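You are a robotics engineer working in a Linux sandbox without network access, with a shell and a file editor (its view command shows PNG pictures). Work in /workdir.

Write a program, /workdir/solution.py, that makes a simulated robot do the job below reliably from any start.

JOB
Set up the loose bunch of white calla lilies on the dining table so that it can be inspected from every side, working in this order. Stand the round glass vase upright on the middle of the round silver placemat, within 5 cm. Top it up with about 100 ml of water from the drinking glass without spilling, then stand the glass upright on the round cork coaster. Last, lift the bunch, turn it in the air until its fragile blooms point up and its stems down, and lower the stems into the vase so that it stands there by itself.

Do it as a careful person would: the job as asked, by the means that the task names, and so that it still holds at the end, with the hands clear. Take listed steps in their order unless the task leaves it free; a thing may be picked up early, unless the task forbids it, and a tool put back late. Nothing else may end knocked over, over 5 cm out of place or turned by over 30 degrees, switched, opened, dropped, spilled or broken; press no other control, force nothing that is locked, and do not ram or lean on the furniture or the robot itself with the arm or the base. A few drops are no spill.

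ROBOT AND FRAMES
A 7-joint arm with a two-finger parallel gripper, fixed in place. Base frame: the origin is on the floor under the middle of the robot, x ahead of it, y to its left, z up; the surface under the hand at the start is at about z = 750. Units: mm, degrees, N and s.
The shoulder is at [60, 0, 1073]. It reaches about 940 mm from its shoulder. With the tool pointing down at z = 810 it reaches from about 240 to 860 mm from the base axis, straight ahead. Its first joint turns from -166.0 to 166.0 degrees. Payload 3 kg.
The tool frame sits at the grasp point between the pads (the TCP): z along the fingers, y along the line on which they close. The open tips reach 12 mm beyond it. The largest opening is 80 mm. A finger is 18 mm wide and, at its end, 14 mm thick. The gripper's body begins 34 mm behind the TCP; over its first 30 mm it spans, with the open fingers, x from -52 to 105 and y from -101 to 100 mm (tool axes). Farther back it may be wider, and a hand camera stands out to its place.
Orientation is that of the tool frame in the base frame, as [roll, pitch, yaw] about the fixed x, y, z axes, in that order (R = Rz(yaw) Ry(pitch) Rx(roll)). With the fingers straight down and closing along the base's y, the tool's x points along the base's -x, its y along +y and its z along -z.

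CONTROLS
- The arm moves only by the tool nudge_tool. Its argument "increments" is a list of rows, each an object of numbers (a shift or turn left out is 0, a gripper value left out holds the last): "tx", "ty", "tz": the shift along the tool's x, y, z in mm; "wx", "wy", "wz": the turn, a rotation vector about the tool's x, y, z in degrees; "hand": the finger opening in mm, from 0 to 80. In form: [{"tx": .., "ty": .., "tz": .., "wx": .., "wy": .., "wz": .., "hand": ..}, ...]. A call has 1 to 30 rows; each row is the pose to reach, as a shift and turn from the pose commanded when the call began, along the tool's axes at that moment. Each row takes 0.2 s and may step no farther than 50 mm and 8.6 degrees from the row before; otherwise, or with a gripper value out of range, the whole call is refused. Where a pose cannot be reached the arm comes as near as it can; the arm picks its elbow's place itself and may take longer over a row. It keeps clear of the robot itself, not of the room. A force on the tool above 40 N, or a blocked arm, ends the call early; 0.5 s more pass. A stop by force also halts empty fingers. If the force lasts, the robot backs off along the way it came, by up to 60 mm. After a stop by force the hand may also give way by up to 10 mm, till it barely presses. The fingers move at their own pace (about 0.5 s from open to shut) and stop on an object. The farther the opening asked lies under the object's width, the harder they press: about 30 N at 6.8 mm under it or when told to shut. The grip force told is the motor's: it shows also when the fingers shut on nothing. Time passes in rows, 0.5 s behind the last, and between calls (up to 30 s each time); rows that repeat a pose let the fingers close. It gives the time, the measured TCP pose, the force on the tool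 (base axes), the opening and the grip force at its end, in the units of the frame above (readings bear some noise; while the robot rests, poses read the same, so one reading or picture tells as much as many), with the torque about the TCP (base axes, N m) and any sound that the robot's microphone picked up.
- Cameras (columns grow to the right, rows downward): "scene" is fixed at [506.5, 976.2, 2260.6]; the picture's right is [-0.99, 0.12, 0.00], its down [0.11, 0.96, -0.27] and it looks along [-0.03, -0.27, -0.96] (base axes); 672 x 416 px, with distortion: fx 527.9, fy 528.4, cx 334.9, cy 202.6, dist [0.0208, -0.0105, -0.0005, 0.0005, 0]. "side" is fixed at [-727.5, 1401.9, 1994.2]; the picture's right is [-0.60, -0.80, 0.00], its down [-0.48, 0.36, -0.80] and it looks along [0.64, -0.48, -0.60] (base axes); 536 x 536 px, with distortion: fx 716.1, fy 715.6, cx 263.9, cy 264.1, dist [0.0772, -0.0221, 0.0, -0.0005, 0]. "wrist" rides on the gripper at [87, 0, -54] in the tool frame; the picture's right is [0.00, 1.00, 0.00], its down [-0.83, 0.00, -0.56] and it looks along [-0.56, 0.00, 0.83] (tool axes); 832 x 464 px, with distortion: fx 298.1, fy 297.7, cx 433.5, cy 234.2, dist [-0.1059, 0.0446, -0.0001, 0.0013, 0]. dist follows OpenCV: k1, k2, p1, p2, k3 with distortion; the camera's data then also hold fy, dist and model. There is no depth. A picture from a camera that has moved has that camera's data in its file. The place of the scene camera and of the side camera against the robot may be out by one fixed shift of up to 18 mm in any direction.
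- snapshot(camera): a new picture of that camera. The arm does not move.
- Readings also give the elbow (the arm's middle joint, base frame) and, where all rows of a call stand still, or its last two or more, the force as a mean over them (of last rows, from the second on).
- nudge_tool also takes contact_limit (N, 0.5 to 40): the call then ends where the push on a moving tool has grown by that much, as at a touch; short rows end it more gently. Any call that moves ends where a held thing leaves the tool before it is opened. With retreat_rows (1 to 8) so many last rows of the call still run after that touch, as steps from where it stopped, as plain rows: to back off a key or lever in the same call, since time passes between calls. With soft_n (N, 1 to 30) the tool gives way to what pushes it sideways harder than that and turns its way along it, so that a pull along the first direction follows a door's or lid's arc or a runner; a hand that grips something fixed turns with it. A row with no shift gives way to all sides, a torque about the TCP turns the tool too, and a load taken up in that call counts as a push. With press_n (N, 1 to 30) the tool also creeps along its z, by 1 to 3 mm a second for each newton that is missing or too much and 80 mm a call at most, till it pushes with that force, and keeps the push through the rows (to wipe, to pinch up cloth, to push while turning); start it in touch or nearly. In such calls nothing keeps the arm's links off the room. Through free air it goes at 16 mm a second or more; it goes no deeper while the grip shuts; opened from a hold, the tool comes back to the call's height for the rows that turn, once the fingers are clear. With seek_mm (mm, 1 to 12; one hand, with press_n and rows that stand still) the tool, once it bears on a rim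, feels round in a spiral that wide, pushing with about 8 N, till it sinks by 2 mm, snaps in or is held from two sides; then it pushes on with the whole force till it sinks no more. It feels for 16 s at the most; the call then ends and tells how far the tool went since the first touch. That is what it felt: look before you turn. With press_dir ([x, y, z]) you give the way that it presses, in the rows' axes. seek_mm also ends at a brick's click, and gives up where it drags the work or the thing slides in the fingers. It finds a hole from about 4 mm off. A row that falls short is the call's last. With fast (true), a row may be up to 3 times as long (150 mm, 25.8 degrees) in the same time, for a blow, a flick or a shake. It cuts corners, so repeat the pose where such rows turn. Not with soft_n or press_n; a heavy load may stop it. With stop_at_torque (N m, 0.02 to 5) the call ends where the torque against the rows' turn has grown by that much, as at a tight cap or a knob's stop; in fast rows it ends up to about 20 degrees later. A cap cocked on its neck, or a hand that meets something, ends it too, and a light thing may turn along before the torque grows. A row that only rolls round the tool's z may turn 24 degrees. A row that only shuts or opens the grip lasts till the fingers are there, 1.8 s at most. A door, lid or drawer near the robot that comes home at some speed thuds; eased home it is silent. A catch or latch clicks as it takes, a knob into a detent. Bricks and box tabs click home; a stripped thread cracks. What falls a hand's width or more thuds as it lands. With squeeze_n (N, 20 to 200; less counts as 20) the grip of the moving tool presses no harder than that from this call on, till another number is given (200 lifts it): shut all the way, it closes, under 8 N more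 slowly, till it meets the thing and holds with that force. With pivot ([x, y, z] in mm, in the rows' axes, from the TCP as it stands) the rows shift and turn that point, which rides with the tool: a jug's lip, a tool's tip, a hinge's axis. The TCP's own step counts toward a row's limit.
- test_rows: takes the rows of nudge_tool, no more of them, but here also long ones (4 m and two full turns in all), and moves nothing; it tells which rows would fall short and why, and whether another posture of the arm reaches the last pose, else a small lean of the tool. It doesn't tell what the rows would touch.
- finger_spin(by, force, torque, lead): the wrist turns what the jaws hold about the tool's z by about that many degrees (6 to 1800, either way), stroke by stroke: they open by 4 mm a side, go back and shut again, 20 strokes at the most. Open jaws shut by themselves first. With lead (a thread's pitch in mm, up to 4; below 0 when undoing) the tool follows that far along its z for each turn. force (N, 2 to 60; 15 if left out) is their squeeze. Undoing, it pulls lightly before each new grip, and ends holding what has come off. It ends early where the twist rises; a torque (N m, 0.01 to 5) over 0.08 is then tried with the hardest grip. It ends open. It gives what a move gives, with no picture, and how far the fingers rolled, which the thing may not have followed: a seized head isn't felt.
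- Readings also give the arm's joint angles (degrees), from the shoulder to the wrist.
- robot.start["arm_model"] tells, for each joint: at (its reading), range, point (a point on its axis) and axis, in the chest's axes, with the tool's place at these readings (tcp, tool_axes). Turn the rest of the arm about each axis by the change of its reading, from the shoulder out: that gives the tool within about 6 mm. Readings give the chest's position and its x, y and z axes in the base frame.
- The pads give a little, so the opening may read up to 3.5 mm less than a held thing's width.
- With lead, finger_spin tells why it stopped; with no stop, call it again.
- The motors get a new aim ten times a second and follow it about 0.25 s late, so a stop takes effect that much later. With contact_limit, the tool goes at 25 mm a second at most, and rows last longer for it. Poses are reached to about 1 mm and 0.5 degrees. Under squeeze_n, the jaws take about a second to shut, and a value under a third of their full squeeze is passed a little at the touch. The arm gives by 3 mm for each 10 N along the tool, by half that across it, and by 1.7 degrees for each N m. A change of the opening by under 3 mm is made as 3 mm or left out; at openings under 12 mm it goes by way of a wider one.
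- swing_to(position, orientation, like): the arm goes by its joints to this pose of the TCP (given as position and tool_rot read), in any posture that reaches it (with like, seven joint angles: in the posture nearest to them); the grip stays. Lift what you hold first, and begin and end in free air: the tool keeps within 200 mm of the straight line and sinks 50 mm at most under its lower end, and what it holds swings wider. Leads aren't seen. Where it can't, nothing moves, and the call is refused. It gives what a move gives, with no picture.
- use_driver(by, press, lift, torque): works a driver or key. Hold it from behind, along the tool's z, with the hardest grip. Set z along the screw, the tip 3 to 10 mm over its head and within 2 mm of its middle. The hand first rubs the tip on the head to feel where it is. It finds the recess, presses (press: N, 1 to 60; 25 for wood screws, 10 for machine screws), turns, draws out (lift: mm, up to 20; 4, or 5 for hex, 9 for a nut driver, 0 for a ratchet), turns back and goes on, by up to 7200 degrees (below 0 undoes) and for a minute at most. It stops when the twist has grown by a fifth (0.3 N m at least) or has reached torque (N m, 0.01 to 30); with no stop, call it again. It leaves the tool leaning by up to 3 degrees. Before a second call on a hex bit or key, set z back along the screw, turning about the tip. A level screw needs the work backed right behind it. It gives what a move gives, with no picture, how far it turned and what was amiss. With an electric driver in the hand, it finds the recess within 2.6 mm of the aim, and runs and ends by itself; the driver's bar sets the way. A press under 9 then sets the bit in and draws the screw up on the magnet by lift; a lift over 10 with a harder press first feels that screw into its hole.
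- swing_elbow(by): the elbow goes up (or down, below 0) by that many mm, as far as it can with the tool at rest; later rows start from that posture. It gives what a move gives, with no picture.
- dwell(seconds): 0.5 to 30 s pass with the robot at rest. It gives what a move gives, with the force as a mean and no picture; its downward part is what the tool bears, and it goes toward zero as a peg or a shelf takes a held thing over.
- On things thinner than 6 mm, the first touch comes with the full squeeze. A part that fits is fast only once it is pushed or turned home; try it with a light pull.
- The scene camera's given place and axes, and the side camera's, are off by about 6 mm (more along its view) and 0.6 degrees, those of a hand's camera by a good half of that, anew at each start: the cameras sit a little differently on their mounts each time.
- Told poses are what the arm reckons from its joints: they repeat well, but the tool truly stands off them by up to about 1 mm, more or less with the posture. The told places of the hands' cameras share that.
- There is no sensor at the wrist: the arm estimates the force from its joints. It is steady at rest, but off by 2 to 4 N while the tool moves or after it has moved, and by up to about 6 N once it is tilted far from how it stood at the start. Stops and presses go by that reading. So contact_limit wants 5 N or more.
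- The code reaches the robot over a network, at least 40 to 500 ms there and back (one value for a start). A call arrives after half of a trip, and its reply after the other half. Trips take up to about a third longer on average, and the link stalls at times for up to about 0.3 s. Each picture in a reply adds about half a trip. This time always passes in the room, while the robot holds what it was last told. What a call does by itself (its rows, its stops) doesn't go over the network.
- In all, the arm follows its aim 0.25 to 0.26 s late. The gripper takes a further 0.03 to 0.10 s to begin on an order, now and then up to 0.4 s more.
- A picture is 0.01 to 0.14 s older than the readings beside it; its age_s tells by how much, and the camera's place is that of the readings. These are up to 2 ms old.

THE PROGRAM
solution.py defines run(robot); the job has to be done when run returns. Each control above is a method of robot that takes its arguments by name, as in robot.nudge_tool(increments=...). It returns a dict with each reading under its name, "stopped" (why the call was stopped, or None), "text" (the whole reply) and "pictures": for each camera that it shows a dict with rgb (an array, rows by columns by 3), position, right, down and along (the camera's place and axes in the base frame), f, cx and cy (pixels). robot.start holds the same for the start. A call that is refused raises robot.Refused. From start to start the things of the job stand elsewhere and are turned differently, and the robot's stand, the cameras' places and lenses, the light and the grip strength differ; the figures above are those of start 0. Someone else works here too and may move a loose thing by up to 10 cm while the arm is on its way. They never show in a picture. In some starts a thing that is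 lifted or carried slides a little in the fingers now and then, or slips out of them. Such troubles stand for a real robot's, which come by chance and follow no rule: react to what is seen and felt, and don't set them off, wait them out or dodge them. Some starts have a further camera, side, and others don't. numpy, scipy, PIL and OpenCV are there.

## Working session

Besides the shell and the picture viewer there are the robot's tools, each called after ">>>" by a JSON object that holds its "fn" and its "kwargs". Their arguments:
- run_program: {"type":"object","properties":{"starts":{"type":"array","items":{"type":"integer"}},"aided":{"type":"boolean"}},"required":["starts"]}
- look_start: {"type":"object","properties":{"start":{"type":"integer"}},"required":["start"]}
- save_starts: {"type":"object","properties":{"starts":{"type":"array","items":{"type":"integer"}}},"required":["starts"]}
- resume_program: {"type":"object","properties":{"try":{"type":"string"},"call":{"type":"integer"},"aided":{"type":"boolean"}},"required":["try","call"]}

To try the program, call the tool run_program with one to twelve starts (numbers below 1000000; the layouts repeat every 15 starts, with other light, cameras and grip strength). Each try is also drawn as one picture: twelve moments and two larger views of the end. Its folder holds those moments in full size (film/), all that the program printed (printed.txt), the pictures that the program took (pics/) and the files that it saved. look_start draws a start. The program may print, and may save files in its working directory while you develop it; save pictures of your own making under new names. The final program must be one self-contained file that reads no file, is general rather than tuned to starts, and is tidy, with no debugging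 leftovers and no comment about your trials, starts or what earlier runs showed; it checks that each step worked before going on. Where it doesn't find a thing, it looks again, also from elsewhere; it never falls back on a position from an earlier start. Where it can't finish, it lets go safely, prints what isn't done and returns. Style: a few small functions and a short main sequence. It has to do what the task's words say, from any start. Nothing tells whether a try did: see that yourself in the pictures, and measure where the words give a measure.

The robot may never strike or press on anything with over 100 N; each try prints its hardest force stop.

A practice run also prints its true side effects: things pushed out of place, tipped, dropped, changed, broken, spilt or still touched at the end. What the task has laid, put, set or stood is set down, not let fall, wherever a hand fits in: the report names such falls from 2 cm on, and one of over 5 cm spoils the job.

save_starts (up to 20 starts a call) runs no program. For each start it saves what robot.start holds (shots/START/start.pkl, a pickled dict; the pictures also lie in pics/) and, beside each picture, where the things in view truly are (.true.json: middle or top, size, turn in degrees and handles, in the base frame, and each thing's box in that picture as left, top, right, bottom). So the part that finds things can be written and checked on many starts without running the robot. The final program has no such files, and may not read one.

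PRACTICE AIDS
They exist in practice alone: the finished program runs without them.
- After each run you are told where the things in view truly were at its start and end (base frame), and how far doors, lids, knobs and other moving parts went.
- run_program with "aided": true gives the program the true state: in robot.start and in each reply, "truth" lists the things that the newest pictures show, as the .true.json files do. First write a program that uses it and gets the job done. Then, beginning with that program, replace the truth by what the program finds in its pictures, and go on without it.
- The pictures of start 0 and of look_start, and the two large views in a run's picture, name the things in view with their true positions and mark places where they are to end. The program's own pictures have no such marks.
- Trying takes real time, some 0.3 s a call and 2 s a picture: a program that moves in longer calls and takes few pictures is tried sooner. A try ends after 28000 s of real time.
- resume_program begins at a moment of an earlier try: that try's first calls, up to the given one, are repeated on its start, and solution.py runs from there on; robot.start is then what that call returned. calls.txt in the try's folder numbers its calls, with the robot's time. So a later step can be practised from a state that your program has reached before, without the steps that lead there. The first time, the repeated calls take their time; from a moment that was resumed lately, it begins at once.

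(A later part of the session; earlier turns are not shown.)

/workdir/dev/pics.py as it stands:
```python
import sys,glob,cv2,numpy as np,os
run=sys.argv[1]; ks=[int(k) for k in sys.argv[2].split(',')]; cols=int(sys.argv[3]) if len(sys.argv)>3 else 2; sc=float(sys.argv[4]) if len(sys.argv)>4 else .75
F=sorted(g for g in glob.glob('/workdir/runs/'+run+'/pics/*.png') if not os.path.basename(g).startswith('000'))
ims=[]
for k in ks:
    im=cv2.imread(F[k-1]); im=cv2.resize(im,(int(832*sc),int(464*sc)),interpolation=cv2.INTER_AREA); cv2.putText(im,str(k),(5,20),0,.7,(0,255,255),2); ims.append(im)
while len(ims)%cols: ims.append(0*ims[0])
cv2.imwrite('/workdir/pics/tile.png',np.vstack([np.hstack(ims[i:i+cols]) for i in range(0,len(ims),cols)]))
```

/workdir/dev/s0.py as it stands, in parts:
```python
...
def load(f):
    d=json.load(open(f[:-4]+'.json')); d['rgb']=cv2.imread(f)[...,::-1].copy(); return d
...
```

```bash
cd /workdir; cat src/f_room.py src/g_look.py src/h_hold.py
```

```text
# ---------------------------------------------------------------- free space

def together(*clearances):
    """A little under the least of several clearances, so that each of them counts."""
    return sum(np.maximum(c, 0.) ** -2 for c in clearances) ** -0.5


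class Room:
    """Where the things are, and how much room a movement has among them."""

    def __init__(self, ahead, things=(), clutter=()):
        self.ahead, self.things, self.clutter = unit(ahead * [1, 1, 0]), dict(things), list(clutter)
        self.views = {}

    def __getitem__(self, name):
        return self.things[name]

    def but(self, **things):
        """The room with things at other poses, or with None gone."""
        return Room(self.ahead, {**self.things, **things}, self.clutter)

    def standing(self, name, pose):
        """The pose at the height of what the thing stands on there."""
        under = {'mat': (MAT_RADIUS, MAT_TOP), 'coaster': (COASTER_RADIUS, COASTER_TOP)} if name in OUTLINES else {}
        tops = [top for other, (radius, top) in under.items() if other in self.things and apart(pose, self[other]) < radius]
        return raised(pose, TABLE + max(tops, default=0) - pose[2, 3])

    def free(self, points, radii=0., spare=()):
        """The room round balls at these points, as far as it is known."""
        distances = [to_post(points, MAST, 30, 2000), 360 + (points - SHOULDER) @ self.ahead]
        distances += [to_thing(name, pose, points) for name, pose in self.things.items()
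                      if name in OUTLINES and name not in spare and pose is not None]
        if 'bunch' not in self.things:
            distances.append(points[..., 2] - TABLE - 310)
        return np.min(distances, 0) - radii

    def to_clutter(self, points, radii=0.):
        """The least room between balls at these points and the clutter, whose shape is a guess."""
        return (np.min([points[..., 2], *(distance(points) for distance in self.clutter)], 0) - radii).min(-1)

    def for_arm(self, q):
        """In each posture, the arm's room to things, to the table, to itself and to its joints' ends."""
        balls = arm_balls(q)
        return np.array([self.free(balls, RADII).min(-1), (balls[..., 2] - TABLE - RADII).min(-1),
                         (to_post(balls[..., 9:, :], SHOULDER, 105, 80) - RADII[9:]).min(-1),
                         4 * np.minimum(q - LOWEST, HIGHEST - q).min(-1)])

    def for_hand(self, poses, shape, spare=()):
        points = placed(poses, shape)
        return np.minimum(self.free(points, spare=spare), to_post(points, SHOULDER, 105, 80)).min(-1)

    def in_the_air(self, q):
        poses, shape = tool_pose(q), np.vstack([HAND, fingers(80)])
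        guessed = np.minimum(self.to_clutter(arm_balls(q), RADII), self.to_clutter(placed(poses, shape)))
        over_table = placed(poses, shape)[..., 2].min(-1) - TABLE
        return np.min([*self.for_arm(q), self.for_hand(poses, shape), over_table, np.maximum(guessed, 20)], 0)

    def rate(self, starts, way, spare=(), load=None):
        """For each starting posture, the clearance along a way of the tool (zero if barred), and the posture at its end.

        The hand may come near the things in spare; load is the name of what it holds and its grip on that.
        Clutter bars no way, but one that comes close to it counts for less.
        """
        path, shape = path_along(way), np.vstack([HAND, fingers(50)])
        if load:
            name, grip = load
            shape, spare = np.vstack([shape, placed(inv(grip), OUTLINES[name])]), (*spare, name)
        clearances = [self.for_hand(path, shape, spare).min()]
        if clearances[0] < 2.5 or not len(starts):
            return np.zeros(len(starts)), starts
        q, miss = track(starts, path)
        clearances += list((self.but(**{name: None}) if load else self).for_arm(q).min(-1))
        if load:
            balls = placed(grip @ inv(path), arm_balls(q))
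            clearances.append((to_thing(name, np.eye(4), balls) - RADII).min((1, 2)))
        guessed = np.minimum(self.to_clutter(arm_balls(q), RADII).min(-1), self.to_clutter(placed(path, shape)).min())
        worth = (miss < 3) * (0.12 + 0.88 / (1 + np.exp(-guessed / 15)))
        return worth * together(*(c * (c >= 2.5) for c in clearances)), q[:, -1]


def route(room, start, goal):
    """Postures by which the arm gets to the goal through free air, the higher the less room there is; or None."""
    def high(q, share):
        return q + share * np.array([0, -10 - q[1], 0, 90 - q[3], 0, 0, 0])

    needed = min(35, room.in_the_air(np.array([start, goal])).min() - 4)
    shares = (0.3, 0.6, 1)
    for detour in [[], *([high((start + goal) / 2, s)] for s in shares), *([high(start, s), high(goal, s)] for s in shares)]:
        stops = [start, *detour, goal]
        if room.in_the_air(np.vstack([between(a, b, 25) for a, b in zip(stops, stops[1:])])).min() > needed:
            return stops[1:]


def travel(arm, room, options):
    """Takes the arm to the best of the options (clearance, posture, plan) that it can get to; gives the plan."""
    def merit(option):
        return np.log(min(option[0], 40)) - np.abs(option[1] - arm.joints).max() / 900

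    for _, q, plan in sorted((option for option in options if option[0] > 0), key=merit, reverse=True)[:30]:
        stops = route(room, arm.joints, q)
        if stops:
            arm.swing(*stops)
            return plan
    raise Trouble('there is no clear way')


def ways_in(room, name, way_out, most=6):
    """The best postures for a grip on a thing: their clearances, the postures at the grip and those above."""
    starts = postures(way_out[0], 3)
    clearances, above = room.rate(starts, way_out, spare=[name])
    chosen = []
    for k in np.argsort(-clearances):
        if clearances[k] > 0 and len(chosen) < most and all(np.abs(starts[k] - starts[j]).max() > 20 for j in chosen):
            chosen.append(k)
    return clearances[chosen], starts[chosen], above[chosen]


def best_carry(room, starts, start, goal, load):
    """A low way for the load between two poses, wide or a little higher if the straight one has little room.

    Gives for each starting posture the clearance and the posture at the end, then the load's poses.
    """
    halfway = frame((spot(start) + spot(goal)) / 2, turn(turn_of(goal[:3, :3] @ start[:3, :3].T) / 2) @ start[:3, :3])
    aside = np.cross(UP, unit(spot(goal) - spot(start)))
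    ways = [[start, goal]] + [[start, frame(aside * by) @ halfway, goal] for by in (-70, 70, -140, 140, -210, 210)]
    best = None
    for way in map(np.array, ways + [[start, raised(start, 28), raised(goal, 28), goal]]):
        clearances, ends = room.rate(starts, way @ load[1], load=load)
        if best is None or clearances.max() > 1.25 * best[0].max():
            best = clearances, ends, way
        if best[0].max() > 10:
            break
    return best


def best_of(options, ample):
    """Of options (clearance for each posture, plan), tried until one is ample: the best clearances and the best plan."""
    clearances, best = -1, None
    for option, plan in options:
        best = plan if option.max() > np.max(clearances) else best
        clearances = np.maximum(clearances, option)
        if clearances.max() > ample:
            break
    return clearances, best


def facing(pose, az):
    return frame(spot(pose), spin(2, az))


def outward(pose):
    """The pose turned away from the shoulder."""
    return facing(pose, bearing(spot(pose) - SHOULDER))


# ---------------------------------------------------------------- looking

WORTH_SEEING = {'mat': ring(120, 0, 3), 'coaster': ring(0, 0, 2), 'vase': ring(0, 100, 2), 'glass': ring(0, 80, 2),
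                'bunch': np.vstack([ring(0, 30, 2), ring(130, 240, 4)])}


def look_down_on(arm, room, targets, earlier=()):
    """Takes a wrist picture of these points from above, from another place than the earlier views."""
    rng = np.random.default_rng(len(earlier) + int(arm.state['time']))
    around = np.r_[bearing(targets.mean(0) - SHOULDER), 0, 0, 100, 0, 90, -40]
    q = np.vstack([arm.joints + rng.normal(size=(30000, 7)) * [25, 25, 10, 25, 25, 30, 50],
                   around + rng.normal(size=(60000, 7)) * [20, 35, 10, 35, 20, 35, 90]])
    q = q[((q > LOWEST + 10) & (q < HIGHEST - 10)).all(1)]
    eyes = tool_pose(q) @ EYE
    seen = (targets - spot(eyes)[:, None]) @ eyes[:, :3, :3]
    x, y = np.moveaxis(seen[..., :2] / np.maximum(seen[..., 2:], 1), -1, 0)
    unseen = np.maximum(np.abs(x) - 0.9, 0) + np.maximum(np.abs(y + 0.22) - 0.3, 0)
    rays = spot(eyes)[:, None] - targets
    cost = (norm(rays, axis=-1) + 0.5 * norm(rays[..., :2], axis=-1) + 1000 * unseen).mean(1)
    cost += 0.7 * np.abs(q - arm.joints).max(1) + 4 * np.maximum(TABLE + 370 - spot(eyes)[:, 2], 0)
    for view in earlier:
        cost += 3 * np.maximum(170 - apart(eyes, view.pose), 0)
    best = np.argsort(cost)[:500]
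    best = best[room.in_the_air(q[best]) > 40]
    if 'bunch' in room.things:
        sights = targets + between(0 * rays[best], rays[best], 12)
        cost[best] += 400 * (to_thing('bunch', room['bunch'], sights).min(0) < 40).mean(1)
    for k in best[np.argsort(cost[best])]:
        stops = route(room, arm.joints, q[k])
        if stops:
            arm.swing(*stops)
            return arm.look()
    raise Trouble('there is no place to look from')


def guess(arm, room, name):
    """Where to look for a thing: where the scene camera shows it, or else among the other things."""
    if name != 'glass':
        pose, likeness = locate(name, [arm.look('scene')], frame([*SHOULDER[:2], TABLE]), 1000)
        if likeness > 0.35:
            return pose
    others = [spot(pose) for other, pose in room.things.items() if other not in (name, 'bunch')]
    return frame([*np.mean(others or [spot(arm.pose)], 0)[:2], TABLE])


def survey(arm, room, *names):
    """Looks from above, from ever new places, until two views agree on where each of the things stands."""
    views, missing, rng = [], list(names), np.random.default_rng(0)
    expected = {name: room[name] if name in room.things else guess(arm, room, name) for name in names}
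    for attempt in range(9):
        if attempt == 3:
            expected = {name: guess(arm, room, name) for name in missing}
        stray = heading(rng.uniform(0, 360)) * 60 * max(attempt - 4, 0)
        targets = np.vstack([placed(expected[name], WORTH_SEEING[name]) for name in missing]) + stray
        views.append(look_down_on(arm, room, targets, views))
        for name in list(missing) if attempt else ():
            avoid = [room[other] for other in ('vase', 'mat') if other in room.things and name == 'glass']
            reach = 140 if name in room.things and attempt < 3 else 600
            pose, likeness = locate(name, views[-3:], room.standing(name, expected[name]), reach, avoid)
            if likeness > LOOKS[name][2]:
                room.things[name], _ = refine(name, views[-3:], room.standing(name, pose))
                room.views[name] = views[-3:]
                missing.remove(name)
        if not missing:
            return
    raise Trouble(f'the {missing[0]} is not to be seen standing anywhere')


def look_again(arm, room, name):
    """Makes sure that a thing is still there, if it is in view, and refines its place."""
    view = arm.look()
    if np.mean(sample(view.flattened(view.colour(1))[..., 0].copy(), view.flat(placed(room[name], OUTLINES[name]))) > 0) > 0.25:
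        pose, likeness = refine(name, [view], room[name], 20)
        if likeness < 0.75 * LOOKS[name][2] or apart(pose, room[name]) > 20 or pose[:3, 0] @ room[name][:3, 0] < 0.985:
            raise Trouble(f'the {name} is no longer where it was')
        room.views[name] = room.views[name][-2:] + [view]
        room.things[name], _ = refine(name, room.views[name], pose)


def first_survey(arm, room):
    """Finds all things of the job, and the clutter round them."""
    scenes = [(arm.look('scene'), arm.joints)]
    survey(arm, room, 'mat', 'coaster', 'vase', 'glass')
    room.ahead = unit((spot(room['vase']) - SHOULDER) * [1, 1, 0])
    survey(arm, room, 'bunch')
    scenes.append((arm.look('scene'), arm.joints))
    room.clutter = [Clutter(view, q, room.things) for view, q in scenes]


# ---------------------------------------------------------------- holding a thing

# For each thing: the opening to come and go with, the one asked for the grip, the range that shows a hold,
# the degrees by which the fingers have room to rise when the thing has swung round in them, and how that is seen.
HOLDS = {'vase': (45, 80, (66, 76), 0, None), 'glass': (80, 0, (61, 73), 9, grip_on_glass),
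         'bunch': (26, 0, (8, 10.6), 4, grip_on_bunch)}


class Hold:
    """The hand at a thing. Its way is a list of tool poses in the thing's frame, from the grip outward."""

    def __init__(self, arm, room, name, way):
        self.arm, self.room, self.name, self.way = arm, room, name, way
        self.open, self.shut, self.gaps, self.play, self.find_grip = HOLDS[name]
        self.grip, self.trail, self.way_out, self.view = way[0], [], [], None

    @property
    def pose(self):
        return self.arm.pose @ inv(self.grip)

    def take(self):
        arm, room, name, way = self.arm, self.room, self.name, self.way
        arm.grip(self.open)
        for k in range(len(way) - 1, 0, -1):
            arm.move(room[name] @ way[k], step=20 if k > 2 else 8)
            self.way_out = room[name] @ way[k:]
            look_again(arm, room, name)
        arm.move(room[name] @ way[1])
        arm.move(room[name] @ way[0], step=4, contact_limit=12)
        arm.grip(self.shut)
        self.trail = [room[name]]
        self.check()

    def check(self):
        """Feels that the thing is still held, and looks whether it sits in the fingers as it did at first."""
        if not self.gaps[0] < self.arm.gap < self.gaps[1]:
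            self.trail, self.way_out = [], self.pose @ self.way[1:]
            raise Trouble(f'the {self.name} is not in the fingers')
        if self.find_grip:
            self.view = self.arm.look()
            self.grip = self.find_grip(self.view, self.arm.pose, self.grip)

    def tool_for(self, pose):
        """The tool's pose that has the thing there, as upright as the hand has room for.

        A leaning bunch is centred at the height of the rim when over the vase, and elsewhere at that of the fingers.
        """
        swing = turn_of(self.way[0][:3, :3] @ self.grip[:3, :3].T)
        rises = self.grip[2, 2] > self.way[0][2, 2]
        lean = swing * max(0, 1 - (self.play if rises else 25) / (norm(swing) + 1e-9))
        vase, angle, centred = self.room['vase'], np.radians(norm(lean)), 0
        if self.name == 'bunch':
            centred = max(vase[2, 3] + VASE_TOP - pose[2, 3], 0) if apart(pose, vase) < VASE_RIM else self.grip[2, 3]
        return pose @ frame(UP * (centred + 35 * np.sin(angle)), turn(lean)) @ frame(-UP * centred / np.cos(angle)) @ self.grip

    def bring(self, pose):
        goal = self.tool_for(pose)
        going_down = {'contact_limit': 15} if goal[2, 3] < self.arm.pose[2, 3] - 12 else {}
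        self.arm.move(goal, step=8, **going_down)
        self.check()

    def carry(self, *goals, leg_length=50):
        """Takes the thing through these poses in short legs, with a check after each."""
        for goal in goals:
            for pose in leg(self.trail[-1], goal, leg_length):
                self.trail.append(pose)
                self.bring(pose)

    def go_back(self):
        """Takes the thing back the way it came, to above where it stood."""
        while len(self.trail) > 2:
            self.trail.pop()
            self.bring(self.trail[-1])

    def put_down(self, goal):
        """Lowers the thing until it stands; what lean it has left is taken out as its foot comes to bear."""
        self.trail.append(goal)
        touch = self.tool_for(goal)
        stand = frame(spot(goal @ self.grip) - 2 * UP, touch[:3, :3])
        self.arm.follow(path_along([self.arm.pose, touch, stand], 2)[1:], contact_limit=12)
        if self.arm.pose[2, 3] > stand[2, 3] + 6:
            self.arm.follow(leg(self.arm.pose, stand, 1.5), contact_limit=12)
        if self.arm.pose[2, 3] > stand[2, 3] + 20:
            raise Trouble(f'something is in the way of the {self.name}')
        self.room.things[self.name], self.trail, self.way_out = goal, [], goal @ self.way[1:]

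    def let_go(self):
        """Opens the fingers and withdraws. What they still hold is first put back, or else down right where it is."""
        with suppress(Trouble):
            self.go_back()
        with suppress(Trouble):
            if self.trail:
                here = frame(placed(self.pose, UP[None] * self.grip[2, 3])[0], spin(2, bearing(self.pose[:3, 0])))
                self.put_down(self.room.standing(self.name, here))
        self.arm.grip(self.open)
        self.arm.move(*self.way_out, step=10)


@contextmanager
def holding(arm, room, name, options):
    """Takes a thing by the best of the options (clearance, posture, (pose, way)), and lets go of it whatever happens."""
    room.things[name], way = travel(arm, room, options)
    hold = Hold(arm, room, name, way)
    try:
        hold.take()
        yield hold
    finally:
        hold.let_go()
```

```bash
cd /workdir; cat src/i_steps.py src/j_run.py src/z_log.py
```

```text
# ---------------------------------------------------------------- the vase

VASE_CARRY = 18


def vase_goal(room):
    """Near the middle of the mat: a little away from the clutter, and from the bunch or else from the limit of the reach."""
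    places = frame(spot(room['mat']) + ring(33, MAT_TOP))
    merit = -apart(places, frame(SHOULDER)) if apart(room['mat'], frame(SHOULDER)) > 790 else apart(places, room['bunch'])
    return outward(places[np.argmax(1.7 * merit + room.to_clutter(spot(places)[:, None] + 150 * UP))])


def carry_to_mat(room, starts, vase, grip):
    return best_carry(room, starts, raised(vase, VASE_CARRY), raised(vase_goal(room), VASE_CARRY - MAT_TOP), ('vase', grip))


def plan_vase(room):
    """Ways to take the vase from inside, with the fingers as steep as the reach allows, and to carry it to the mat."""
    vase, options = outward(room['vase']), []
    for dip, rolls in ((90, range(0, 360, 30)), (84, (0, 180)), (77, (0, 180)), (68, (0, 180))):
        for roll in rolls:
            way = frame([[0, 0, 0], [0, 0, 35], [-15, 0, 90], [-50, 0, 170]]) @ frame(UP * (VASE_TOP - 4), tool_axes(0, dip, roll))
            coming, at_grip, above = ways_in(room, 'vase', vase @ way, most=12)
            if len(coming):
                going, there, _ = carry_to_mat(room, at_grip, vase, way[0])
                leaving, _ = room.rate(there, vase_goal(room) @ way, spare=['vase'])
                options += [(c, q, (vase, way)) for c, q in zip(together(coming, going, leaving), above)]
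        if any(option[0] > 8 for option in options):
            break
    return options


def stand_vase_on_mat(arm, room, water):
    with holding(arm, room, 'vase', plan_vase(room)) as hold:
        hold.carry(*carry_to_mat(room, arm.joints[None], room['vase'], hold.grip)[2])
        hold.put_down(vase_goal(room))


# ---------------------------------------------------------------- the glass

GLASS_WAY = frame([[-5, 0, 56], [-60, 0, 67], [-80, 0, 131], [-80, 0, 276]], tool_axes(0, 12))
GLASS_LOAD, GLASS_CARRY = ('glass', GLASS_WAY[0]), 28
LIP = np.array([GLASS_RADIUS, 0, GLASS_TOP])


class Water:
    """The ml that were in the glass at first, and those that have gone into the vase."""
    at_first, poured = None, 0.

    @property
    def enough(self):
        return self.poured > 0.87 * POUR_ML


def pouring(vase, tilt, swerve=0):
    """The glass's pose at a tilt toward the vase's x axis.

    From 24 degrees on its lip is over the mouth, and it goes round the vase by swerve degrees.
    """
    lip = [-18 - 3.5 * max(24 - tilt, 0), 0, VASE_TOP + 13 + 36 / np.tan(np.radians(max(tilt, 24)))]
    return facing(vase, bearing(vase[:3, 0]) + swerve * np.clip((tilt - 24) / 55, 0, 1)) @ frame(lip, spin(1, tilt)) @ frame(-LIP)


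def pours(room, starts, glass):
    """Ways to bring the glass low to the side of the vase and to pour away from the hand."""
    for az in bearing(glass[:3, 0]) + np.array(sorted(range(-120, 121, 15), key=abs)):
        vase = facing(room['vase'], az)
        beside = raised(pouring(vase, 0), vase[2, 3] + GLASS_CARRY - pouring(vase, 0)[2, 3])
        going, there, carry = best_carry(room, starts, raised(glass, GLASS_CARRY), beside, GLASS_LOAD)
        for swerve in (0, -40, 40) if going.any() else (0,):
            tilts = [beside] + [pouring(vase, tilt, swerve) for tilt in (0, 24, 45, 65, 85)]
            tilting, _ = room.rate(there, tilts @ GLASS_WAY[0], spare=['vase'], load=GLASS_LOAD)
            yield together(going, tilting), ([*carry, pouring(vase, 0)], az, swerve)
            if tilting.max() > 12:
                break


def set_downs(room, starts, glass):
    """Ways to bring the glass to the coaster and to withdraw from it there."""
    for az in bearing(glass[:3, 0]) + np.array(sorted(range(-135, 136, 15), key=abs)):
        goal = raised(facing(room['coaster'], az), COASTER_TOP)
        going, there, carry = best_carry(room, starts, raised(glass, GLASS_CARRY), raised(goal, GLASS_CARRY - 4), GLASS_LOAD)
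        leaving, _ = room.but(glass=goal).rate(there, goal @ GLASS_WAY, spare=['glass'])
        yield together(going, leaving), (carry, goal)


def plan_glass(room, water):
    """Ways to take the glass from the side from which the rest can be done."""
    grips = [(glass, *ways_in(room, 'glass', glass @ GLASS_WAY)) for glass in facing(room['glass'], np.arange(0, 360, 15))]
    options = []
    for glass, coming, at_grip, above in sorted(grips, key=lambda grip: -max(grip[1], default=0))[:8]:
        if len(coming):
            errands = [set_downs] if water.enough else [pours, set_downs]
            clearances = together(coming, *(best_of(errand(room, at_grip, glass), 12)[0] for errand in errands))
            options += [(c, q, (glass, GLASS_WAY)) for c, q in zip(clearances, above)]
    return options


def measure_water(hold):
    """The ml in the glass, looked at from several heights above where it stood."""
    levels = []
    for height in (GLASS_CARRY, GLASS_CARRY - 8, GLASS_CARRY + 10, GLASS_CARRY):
        hold.bring(raised(hold.trail[0], height))
        level = water_level(hold.view, hold.pose)
        agreeing = [other for other in levels if level is not None and abs(other - level) < 3]
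        if agreeing:
            return water_up_to(np.mean(agreeing + [level]))
        levels += [] if level is None else [level]


def pour(hold, vase, swerve, now_ml, keep_ml):
    """Tilts the glass over the vase, in stages with a look between them, until keep_ml are left; then rights it."""
    def tilt_through(tilts, pause=0):
        path = path_along([hold.arm.pose] + [pouring(vase, tilt, swerve) @ hold.grip for tilt in tilts], 7)
        stopped = hold.arm.follow([*path[1:], *[path[-1]] * pause])
        hold.check()
        if stopped:
            raise Trouble(stopped)

    first, last = tilt_that_keeps(now_ml) - 8, tilt_that_keeps(keep_ml)
    try:
        tilt_through(np.linspace(0, 24, 16))
        tilt_through(np.linspace(24, first, 20))
        tilt_through(np.linspace(first, last - 5, 22))
        tilt_through(np.linspace(last - 5, last, 7), pause=12)
        tilt_through([last], pause=8)
    finally:
        if hold.trail:
            tilt_through(np.linspace(np.degrees(np.arccos(hold.pose[2, 2])), 0, 8))


def top_up_vase(hold, water):
    arm, room = hold.arm, hold.room
    hold.carry(raised(room['glass'], GLASS_CARRY))
    for _ in range(3):
        now_ml = measure_water(hold)
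        if now_ml is not None:
            water.at_first = water.at_first or now_ml
            water.poured = water.at_first - now_ml
        if water.enough:
            return
        clearance, (carry, az, swerve) = best_of(pours(room, arm.joints[None], room['glass']), 12)
        if now_ml is None or clearance == 0:
            raise Trouble('the water is not to be seen' if now_ml is None else 'there is no room to pour')
        hold.carry(*carry[1:])
        look_again(arm, room, 'vase')
        pour(hold, facing(room['vase'], az), swerve, now_ml, water.at_first - POUR_ML)
        water.poured = POUR_ML
        hold.go_back()


def pour_and_put_glass_away(arm, room, water):
    arm.grip(80)
    with holding(arm, room, 'glass', plan_glass(room, water)) as hold:
        if not water.enough:
            top_up_vase(hold, water)
        clearance, (carry, goal) = best_of(set_downs(room, arm.joints[None], room['glass']), 12)
        if clearance == 0:
            raise Trouble('there is no room to put the glass down')
        hold.carry(*carry)
        hold.put_down(goal)


# ---------------------------------------------------------------- the bunch

OVER_THE_RIM = VASE_TOP + 28
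# The bunch can be held, above the height of the vase's rim, by the bare part of either of two outer stems.
# For each grip, in the bunch's axes: the room between hand and blooms; the hand's side, dip and roll; the TCP;
# and the way out from under the blooms, as shifts and turns.
UNDER_THE_BLOOMS = [[28, 12, -5, -2, -4, -7], [74, 16, -8, -2, -10, -13], [135, 5, -2, 1, -17, -17], [210, 4, 48, 0, -17, -25]]
STEM_GRIPS = [
    (12, [18, -14, 21], [47, 39.5, 122], UNDER_THE_BLOOMS),
    (6, [15, -14, 23], [47, 39.5, 122], UNDER_THE_BLOOMS),
    (3, [12, -14, 25], [47, 39.5, 122], UNDER_THE_BLOOMS),
    (12, [75, -14, 20], [-14.5, 52, 122], [[0, 25, 1, 3, 1, 6], [-9, 52, 6, 3, 2, 22], [-38, 87, 7, 9, 2, 38], [-55, 156, 30, 13, 3, 45]]),
    (12, [88, -3, -165], [-15.5, 52, 123], [[-3, 38, 4, 4, -2, 4], [-18, 68, 4, 14, -6, 12], [-30, 92, 4, 20, -14, 21], [-33, 156, 20, 30, -16, 28]]),
    (5, [26, -3, -163], [47, 40.5, 123], [[25, 10, -3, 3, -12, -5], [57, 23, -3, 5, -19, -3], [100, 28, -2, 9, -26, 2], [165, 47, 25, 8, -24, 3]]),
    (4, [44, -6, -179], [46, 42, 122], [[25, 27, 2, 6, -5, 4], [50, 49, 3, 13, -13, 2], [85, 50, 5, 14, -19, 3], [152, 52, 39, 16, -20, 3]]),
    (4, [127, -6, 171], [-17.5, 49, 123], [[-25, 38, 10, 4, -1, -2], [-40, 70, 11, 7, -2, -2], [-40, 94, 14, 13, -7, -2], [-57, 154, 46, 14, -11, -4]])]


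def stem_way(angles, tcp, steps):
    axes = tool_axes(angles[0] + 180, *angles[1:])
    way = [frame(np.add(tcp, step[:3]), turn(step[3:]) @ axes) for step in [[0] * 6] + steps]
    return np.array(way + [raised(way[-1], 200)])


def seatings(room, starts, way):
    """Ways to bring the bunch into the vase, the better the less it is turned, and to withdraw from it there."""
    bunch = room['bunch']
    for yaw in range(-180, 180, 5):
        goal = raised(facing(room['vase'], bearing(bunch[:3, 0]) + yaw), VASE_FLOOR)
        carry = [bunch, raised(bunch, OVER_THE_RIM), raised(goal, OVER_THE_RIM - VASE_FLOOR), goal]
        going, there = room.rate(starts, carry @ way[0], spare=['vase'], load=('bunch', way[0]))
        leaving = room.but(bunch=goal).rate(there, goal @ way, spare=['bunch'])[0] if going.any() else going
        yield together(going, leaving) * (1 - abs(yaw) / 400), carry


def plan_bunch(room):
    """Ways to take the bunch by a stem from which it can be seated."""
    options = []
    for at_blooms, *grip in STEM_GRIPS:
        way = stem_way(*grip)
        coming, at_grip, above = ways_in(room, 'bunch', room['bunch'] @ way)
        if len(coming):
            clearances = 2 * together(at_blooms, coming, best_of(seatings(room, at_grip, way), 20)[0])
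            options += [(c, q, (room['bunch'], way)) for c, q in zip(clearances, above)]
        if any(option[0] > 7 for option in options):
            break
    return options


def set_bunch_in_vase(arm, room, water):
    with holding(arm, room, 'bunch', plan_bunch(room)) as hold:
        clearance, (bunch, lifted, over_vase, goal) = best_of(seatings(room, arm.joints[None], hold.way), 20)
        if clearance == 0:
            raise Trouble('there is no room to seat the bunch')
        hold.carry(raised(bunch, 20), lifted, over_vase, leg_length=110)
        hold.carry(raised(goal, 22))
        hold.put_down(goal)


# ---------------------------------------------------------------- the job

def bunch_in_vase(room):
    return apart(room['bunch'], room['vase']) < 55


def take_stock(arm, room):
    """Finds out where everything stands now. The blooms hide the vase once the bunch is in it."""
    if not room.clutter:
        first_survey(arm, room)
    elif bunch_in_vase(room) and stands_in_vase(arm, room):
        survey(arm, room, 'mat', 'coaster', 'glass')
    else:
        survey(arm, room, 'mat', 'coaster', 'vase', 'glass')
        survey(arm, room, 'bunch')


def stands_in_vase(arm, room):
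    """Whether the bunch is seen standing where it was seated, upright or leaning on the rim."""
    views = []
    for _ in range(2):
        views.append(look_down_on(arm, room, placed(room['bunch'], WORTH_SEEING['bunch']), views))
    rough, _ = best_fit(lambda changes: sum(like_bunch(view, moved(room['bunch'], changes), 0) for view in views),
                        [0] * 5, [0, 0, 20, 28, 28], [10, 10, 20, 7, 7], 0)
    room.things['bunch'], likeness = refine('bunch', views, moved(room['bunch'], rough[None])[0], step=[20, 20, 16, 16, 16])
    return likeness > 0.4 and bunch_in_vase(room)


def still_to_do(room, water):
    """The parts of the job that are not done, in order, each with the step that does it."""
    known = len(room.things) == len(LOOKS)
    parts = [('stand the vase on the mat', stand_vase_on_mat, known and apart(room['vase'], room['mat']) < 45),
             ('top up the vase', pour_and_put_glass_away, water.enough),
             ('stand the glass on the coaster', pour_and_put_glass_away, known and apart(room['glass'], room['coaster']) < 14),
             ('stand the bunch in the vase', set_bunch_in_vase, known and bunch_in_vase(room))]
    return {part: step for part, step, done in parts if not done}


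def run(robot):
    warnings.simplefilter('ignore')
    arm, water = Arm(robot), Water()
    room = Room(spot(arm.pose) - SHOULDER)
    arm.look()
    for _ in range(12):
        try:
            take_stock(arm, room)
            steps = list(still_to_do(room, water).values())
            if not steps:
                print(f'Done; {water.poured:.0f} ml went into the vase.')
                return
            steps[0](arm, room, water)
        except Trouble as trouble:
            print(f'Trying again: {trouble}.')
    print('Not done:', ', '.join(still_to_do(room, water)) or 'the last check')


import pickle, time, traceback
NAMES = {'mat': 'round placemat', 'coaster': 'cork coaster', 'vase': 'glass vase', 'glass': 'drinking glass', 'bunch': 'calla lily bunch'}
LOG, TRUTH, TAG, TRACE, CALLS = [], {}, [''], [], [0]
np.set_printoptions(suppress=True)
def note_truth(truth):
    for t in truth or ():
        for k, n in NAMES.items():
            if t['name'] == n and 'centre' in t: TRUTH[k] = t
def true_pose(name):
    t = TRUTH[name]; T = frame(np.r_[t['centre'][:2], TABLE], spin(2, t['yaw']))
    return T @ frame([13, -1, 0]) if name == 'bunch' else T
def tr(*a): TRACE.append(' '.join(map(str, a)))
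class Spy:
    def __init__(self, robot):
        self.r, self.start, self.Refused, self.last = robot, robot.start, robot.Refused, robot.start
        note_truth(robot.start.get('truth'))
    def __getattr__(self, name):
        def call(**kw):
            CALLS[0] += 1; reply = getattr(self.r, name)(**kw); old = dict(TRUTH); note_truth(reply.get('truth'))
            if name == 'snapshot':
                LOG.append(dict(camera=kw['camera'], tag=TAG[0], truth=dict(TRUTH), q=self.last['joint angles'], p=self.last['position'], rot=self.last['tool_rot'], gap=self.last['finger_gap'], time=self.last['time']))
            else:
                self.last = reply
                if reply['stopped']:
                    tr('STOP', TAG[0], reply['time'], reply['stopped'][:90], np.round(reply['position']), reply['force'])
                    if 'as much as was asked' not in reply['stopped']: print(TRACE[-1])
                if name == 'swing_to' and np.abs(np.subtract(reply['joint angles'], kw['like'])).max() > 6: tr('swing off', np.subtract(reply['joint angles'], kw['like']).round())
            for k in old:
                d = np.subtract(TRUTH[k]['centre'], old[k]['centre'])
                if k != TAG[0] and norm(d) > 3:
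                    tr('MOVED', k, d, 'in', TAG[0], 't', self.last['time'], 'tcp', np.round(self.last['position']), 'from', old[k]['centre'], 'yaw', old[k]['yaw'], TRUTH[k]['yaw'], 'pic', len(LOG)); print(TRACE[-1])
            return reply
        return call
def _err(room, n):
    if n not in TRUTH: return '%s %s' % (n[:2], spot(room[n]).round())
    d = spot(room[n]) - spot(true_pose(n))
    return '%s %.0f,%.0f' % (n[:2], d[0], d[1]) + (' %.0f°' % turn_of(room[n][:3, :3] @ true_pose(n)[:3, :3].T)[2] if n == 'bunch' else '')
def _wrap(name, after, owner=None):
    f = getattr(owner, name) if owner else globals()[name]
    def g(*a, **k):
        t = time.process_time(); r = f(*a, **k); after(r, time.process_time() - t, *a); return r
    setattr(owner, name, g) if owner else globals().__setitem__(name, g)
_wrap('survey', lambda r, t, arm, room, *names: tr('survey t', arm.state['time'], 'pic', len(LOG), *[_err(room, n) for n in names], 'cpu %.0f' % t))
_wrap('locate', lambda r, t, name, views, *a: tr('   locate', name, len(views), spot(r[0]).round(), '%.2f' % r[1]))
_wrap('refine', lambda r, t, name, views, *a: len(views) == 1 and tr('   refine', name, spot(r[0]).round(), '%.2f' % r[1]))
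_wrap('look_again', lambda r, t, arm, room, n: tr('  again pic', len(LOG), _err(room, n)))
_wrap('measure_water', lambda r, t, hold: (tr('water', r), WATER.append(r and round(r))))
_wrap('water_level', lambda r, t, *a: tr('   level', r, 'pic', len(LOG)))
_wrap('stands_in_vase', lambda r, t, arm, room: tr('in vase', r, spot(room['bunch']).round(), 'lean %.0f' % np.degrees(np.arccos(room['bunch'][2, 2]))))
_wrap('best_of', lambda r, t, *a: len(r[0]) == 1 and tr('  best_of %.1f cpu %.0f' % (r[0][0], t)))
_wrap('travel', lambda r, t, arm, room, options: tr('travel t', arm.state['time'], 'best %.1f' % max(o[0] for o in options), 'az %.0f' % bearing(r[0][:3, 0]), 'grip', spot(r[1][0]).round(), arm.joints.round()))
_wrap('put_down', lambda r, t, h, goal: tr(h.name, 'put_down t', h.arm.state['time'], 'az %.0f' % bearing(goal[:3, 0]), 'off', (spot(h.arm.pose) - spot(goal @ h.grip)).round(1), h.arm.state['force']), Hold)
WATER, SLIP = [], {}
def _fingers(r, t, h):
    pose, g, name = h.pose, h.grip, h.name; T = TRUTH.get(name); sw = turn_of((inv(g) @ h.way[0])[:3, :3])
    SLIP[name] = '%.0fmm %.0f°' % (norm(spot(g) - spot(h.way[0])), norm(sw))
    tr('   held', name, 't %.0f' % h.arm.state['time'], 'call', CALLS[0], 'pic', len(LOG), spot(g).round(1), 'swing', sw.round(1), 'tilt %.1f' % np.degrees(np.arccos(min(pose[2, 2], 1))), 'low %.0f' % (pose[2, 3] - TABLE), 'N', h.arm.state['grip_force'],
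       *(['| true', T['tilt'], T['foot_top_z'][0] - 750, 'err', (placed(pose, np.array([[0, 0, 55] if name != 'bunch' else [-13, 1, 153]]))[0] - T['centre']).round()] if T and name != 'vase' else []))
_wrap('check', _fingers, Hold)
_holding = holding
def holding(arm, room, name, options):
    TAG[0] = name; return _holding(arm, room, name, options)
_run = run
def run(robot):
    try:
        _run(Spy(robot)); print('water', WATER, 'slip', SLIP, 'pics', len(LOG))
    finally:
        pickle.dump(LOG, open('log.pkl', 'wb')); open('trace.txt', 'w').write('\n'.join(TRACE) + '\n')
```

```bash
cd /workdir; ls runs/036_start22; cat runs/036_start22/printed.txt; grep -v "locate\|refine" runs/036_start22/trace.txt | tail -45 | cut -c1-220
```

```text
calls.txt
film
film.png
log.pkl
pics
printed.txt
solution.py
trace.txt
Trying again: the bunch is not in the fingers.
MOVED vase [ 29. -12.   0.] in bunch t 480.2 tcp [ 354.  457. 1062.] from [513.0, 449.0, 806.0] yaw -119.0 -104.0 pic 98
STOP bunch 486.9 the force on the tool passed its limit at 40 N (the readings are from after the stop); the [ 453.  462. 1115.] [1.5, 2.3, -1.3]
Trying again: the force on the tool passed its limit at 40 N (the readings are from after the stop); the commanded pose is now the measured one.
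Trying again: the bunch is not to be seen standing anywhere.
Trying again: the bunch is not to be seen standing anywhere.
Trying again: the bunch is not to be seen standing anywhere.
Trying again: the bunch is not to be seen standing anywhere.
Trying again: the bunch is not to be seen standing anywhere.
Trying again: the bunch is not to be seen standing anywhere.
Trying again: the bunch is not to be seen standing anywhere.
Trying again: the bunch is not to be seen standing anywhere.
Not done: stand the vase on the mat, stand the bunch in the vase
water [139, 35] slip {'vase': '0mm 0°', 'glass': '28mm 0°', 'bunch': '0mm 13°'} pics 196
   held glass t 317 call 158 pic 65 [-7.  -0.6 85.5] swing [-0.   3.5 -0. ] tilt 0.6 low 29 N 23.8 | true 0 30.0 err [-1.  0. -1.]
   held glass t 320 call 160 pic 66 [-6.8 -0.6 85.5] swing [-0.   2.4  0. ] tilt 1.4 low 29 N 24.8 | true 1 29.0 err [-0. -0. -1.]
   held glass t 323 call 162 pic 67 [-6.9 -0.9 85.7] swing [-0.   2.4  0. ] tilt 0.3 low 29 N 24.8 | true 0 29.0 err [-1. -1. -1.]
   held glass t 327 call 164 pic 68 [-7.1 -0.7 85. ] swing [-0.   2.7 -0. ] tilt 0.7 low 30 N 24.1 | true 1 30.0 err [-1. -0. -0.]
   held glass t 330 call 166 pic 69 [-6.8 -0.4 84.9] swing [-0.   2.4  0. ] tilt 0.4 low 28 N 24.7 | true 0 28.0 err [-1.  0. -1.]
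   held glass t 333 call 168 pic 70 [-7.4  0.  85.3] swing [-0.   2.7 -0. ] tilt 0.4 low 29 N 24.8 | true 1 29.0 err [-1. -0. -1.]
   held glass t 336 call 170 pic 71 [-6.5 -0.6 84.7] swing [-0.   1.2 -0. ] tilt 1.6 low 29 N 24.9 | true 0 29.0 err [ 1. -0. -0.]
   held glass t 340 call 172 pic 72 [-6.9 -0.4 84.6] swing [-0.  2. -0.] tilt 0.7 low 29 N 24.0 | true 1 28.0 err [-0.  0. -0.]
   held glass t 343 call 174 pic 73 [-6.8 -0.2 84.9] swing [-0.   2.4  0. ] tilt 0.5 low 28 N 24.7 | true 1 28.0 err [-0.  0. -1.]
   held glass t 346 call 176 pic 74 [-7.2  0.  85.2] swing [-0.   2.4  0. ] tilt 0.1 low 28 N 24.6 | true 1 28.0 err [-0.  0. -0.]
   held glass t 350 call 178 pic 75 [-7.9 -0.6 85.6] swing [-0.   1.2 -0. ] tilt 1.3 low 28 N 24.9 | true 1 28.0 err [ 0.  0. -0.]
   held glass t 352 call 180 pic 76 [-7.4  0.2 85.3] swing [-0.   2.7 -0. ] tilt 1.7 low 28 N 24.3 | true 2 28.0 err [-1.  1. -1.]
   level 19.0 pic 76
   held glass t 354 call 182 pic 77 [-7.1 -0.2 84.6] swing [-0.   1.2 -0. ] tilt 1.3 low 21 N 24.3 | true 0 21.0 err [ 0.  0. -0.]
   level 21.5 pic 77
water 35.05090608209032
  best_of 22.0 cpu 0
   held glass t 356 call 184 pic 78 [-7.3 -0.4 84.4] swing [-0.   2.4  0. ] tilt 0.8 low 28 N 24.5 | true 1 27.0 err [-1.  0. -1.]
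   held glass t 360 call 186 pic 79 [-7.  -0.2 84.6] swing [-0.   1.6  0. ] tilt 0.5 low 29 N 25.0 | true 1 29.0 err [-0.  0. -0.]
   held glass t 364 call 188 pic 80 [-7.5  0.  84.4] swing [-0.   2.7 -0. ] tilt 1.0 low 30 N 24.6 | true 1 29.0 err [-1.  0. -0.]
   held glass t 367 call 190 pic 81 [-6.8 -0.2 84.2] swing [-0.   0.5 -0. ] tilt 2.2 low 31 N 24.2 | true 0 30.0 err [ 1. -0.  1.]
glass put_down t 372.1 az 180 off [0.  0.3 0.5] [-1.5, -0.4, 5.3]
survey t 394.2 pic 84 ma -2,2 co 2,0 va 1,-1 gl -2,1 cpu 1
survey t 404.3 pic 86 bu -1,-0 0° cpu 1
travel t 412.6 best 8.4 az -90 grip [ 47.  40. 122.] [ 11.   0.  49. 129. 145.  42.  48.]
  again pic 87 bu -2,-0 0°
  again pic 88 bu -2,-0 0°
  again pic 89 bu -2,-0 0°
  again pic 90 bu -2,-0 -0°
  again pic 91 bu -1,-1 0°
   held bunch t 437 call 226 pic 92 [ 47.   39.5 122. ] swing [ 2.2 -0.8 -0.8] tilt 1.6 low -1 N 27.7 | true 0 -3.0 err [ 1.  1. -0.]
  best_of 5.6 cpu 1
   held bunch t 440 call 228 pic 93 [ 47.   39.5 122. ] swing [  4.5 -12.   -3.5] tilt 10.6 low 10 N 28.0 | true 8 -34.0 err [3. 0. 6.]
MOVED vase [ 29. -12.   0.] in bunch t 480.2 tcp [ 354.  457. 1062.] from [513.0, 449.0, 806.0] yaw -119.0 -104.0 pic 98
STOP bunch 486.9 the force on the tool passed its limit at 40 N (the readings are from after the stop); the [ 453.  462. 1115.] [1.5, 2.3, -1.3]
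swing off [-5. -0.  6. -3. -4.  3.  4.]
survey t 492.2 pic 101 ma -4,0 co 2,1 va 1,-0 gl -1,1 cpu 1
survey t 557.7 pic 113 ma -2,2 co 3,0 va 0,-0 gl -1,1 cpu 1
swing off [-7. -0.  7.  0.  1. -0. -1.]
survey t 642.8 pic 125 ma -0,2 co 2,1 va 1,-0 gl -2,1 cpu 1
survey t 714.4 pic 138 ma -4,-1 co 2,1 va 1,1 gl -1,1 cpu 1
survey t 787.6 pic 150 ma -2,0 co 3,1 va 2,-1 gl -2,0 cpu 1
survey t 860.1 pic 162 ma -4,0 co 2,1 va 0,-0 gl -2,1 cpu 1
survey t 934.9 pic 174 ma -1,-1 co 2,1 va 2,-0 gl -2,2 cpu 1
survey t 1005.7 pic 186 ma -4,-2 co 1,-1 va 2,0 gl -2,1 cpu 1
```

View /workdir/runs/036_start22/film.png

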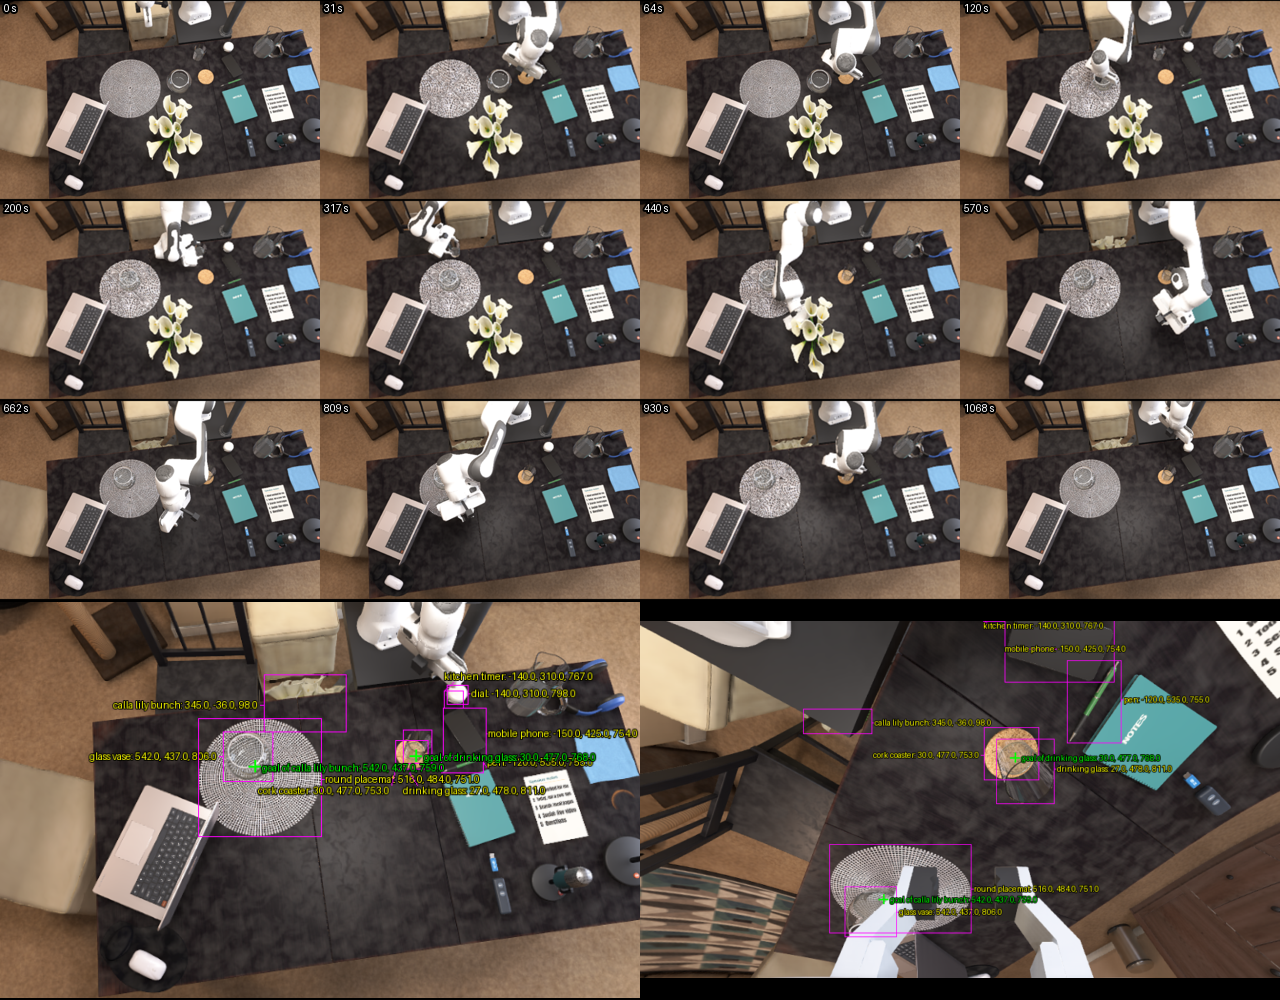

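```bash
cd /workdir; sed -n 222,246p runs/036_start22/calls.txt | cut -c1-200; python3 dev/pics.py 036_start22 91,92,93,94,95,96,97,98,99; python3 - <<'E'
import pickle
L=pickle.load(open('/workdir/runs/036_start22/log.pkl','rb'))
for i in range(90,101):
    l=L[i]; print(i+1,l['camera'],l['time'],l['gap'],l['p'],{k:l['truth']['bunch'].get(k) for k in ('centre','tilt','yaw')})
E
```

```text
222 430.3 s snapshot
223 432.0 s nudge_tool
224 434.9 s nudge_tool
225 436.6 s nudge_tool
226 437.1 s snapshot
227 440.3 s nudge_tool
228 440.8 s snapshot
229 444.2 s nudge_tool
230 446.0 s nudge_tool
231 448.7 s nudge_tool
232 450.7 s nudge_tool
233 453.1 s nudge_tool
234 456.1 s nudge_tool
235 461.4 s nudge_tool
236 463.8 s swing_to
237 464.3 s snapshot
238 466.5 s swing_to
239 468.5 s swing_to
240 469.0 s snapshot
241 471.8 s swing_to
242 472.3 s snapshot
243 473.3 s snapshot
244 476.3 s swing_to
245 476.8 s snapshot
246 480.2 s swing_to
91 wrist 429.8 26.3 [346.7, 753.2, 866.8] {'centre': [299.0, 842.0, 903.0], 'tilt': 0, 'yaw': -90.0}
92 wrist 436.6 9.2 [336.4, 780.4, 871.6] {'centre': [294.0, 838.0, 903.0], 'tilt': 0, 'yaw': -87.0}
93 wrist 440.3 9.5 [336.8, 781.7, 891.6] {'centre': [287.0, 841.0, 903.0], 'tilt': 8, 'yaw': -85.0}
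94 wrist 463.8 24.9 [388.0, 378.0, 1038.4] {'centre': [344.0, 353.0, 943.0], 'tilt': 82, 'yaw': -132.0}
95 wrist 468.5 23.8 [214.3, 373.9, 1048.6] {'centre': [244.0, 342.0, 948.0], 'tilt': 103, 'yaw': -145.0}
96 wrist 471.8 23.8 [79.0, 510.4, 1085.0] {'centre': [147.0, 536.0, 1002.0], 'tilt': 120, 'yaw': -105.0}
97 scene 471.8 23.8 [79.0, 510.4, 1085.0] {'centre': [147.0, 536.0, 1002.0], 'tilt': 120, 'yaw': -105.0}
98 wrist 476.3 24.1 [386.2, 526.6, 1051.0] {'centre': [427.0, 536.0, 947.0], 'tilt': 100, 'yaw': -113.0}
99 wrist 482.4 24.1 [337.2, 361.2, 1097.7] {'centre': [381.0, 391.0, 998.0], 'tilt': 95, 'yaw': -9.0}
100 wrist 489.3 26.3 [279.2, 523.0, 1055.1] {'centre': [330.0, 0.0, 136.0], 'tilt': 42, 'yaw': 166.0}
101 wrist 492.2 26.3 [442.5, 483.6, 1086.2] {'centre': [330.0, 0.0, 136.0], 'tilt': 43, 'yaw': 165.0}
```

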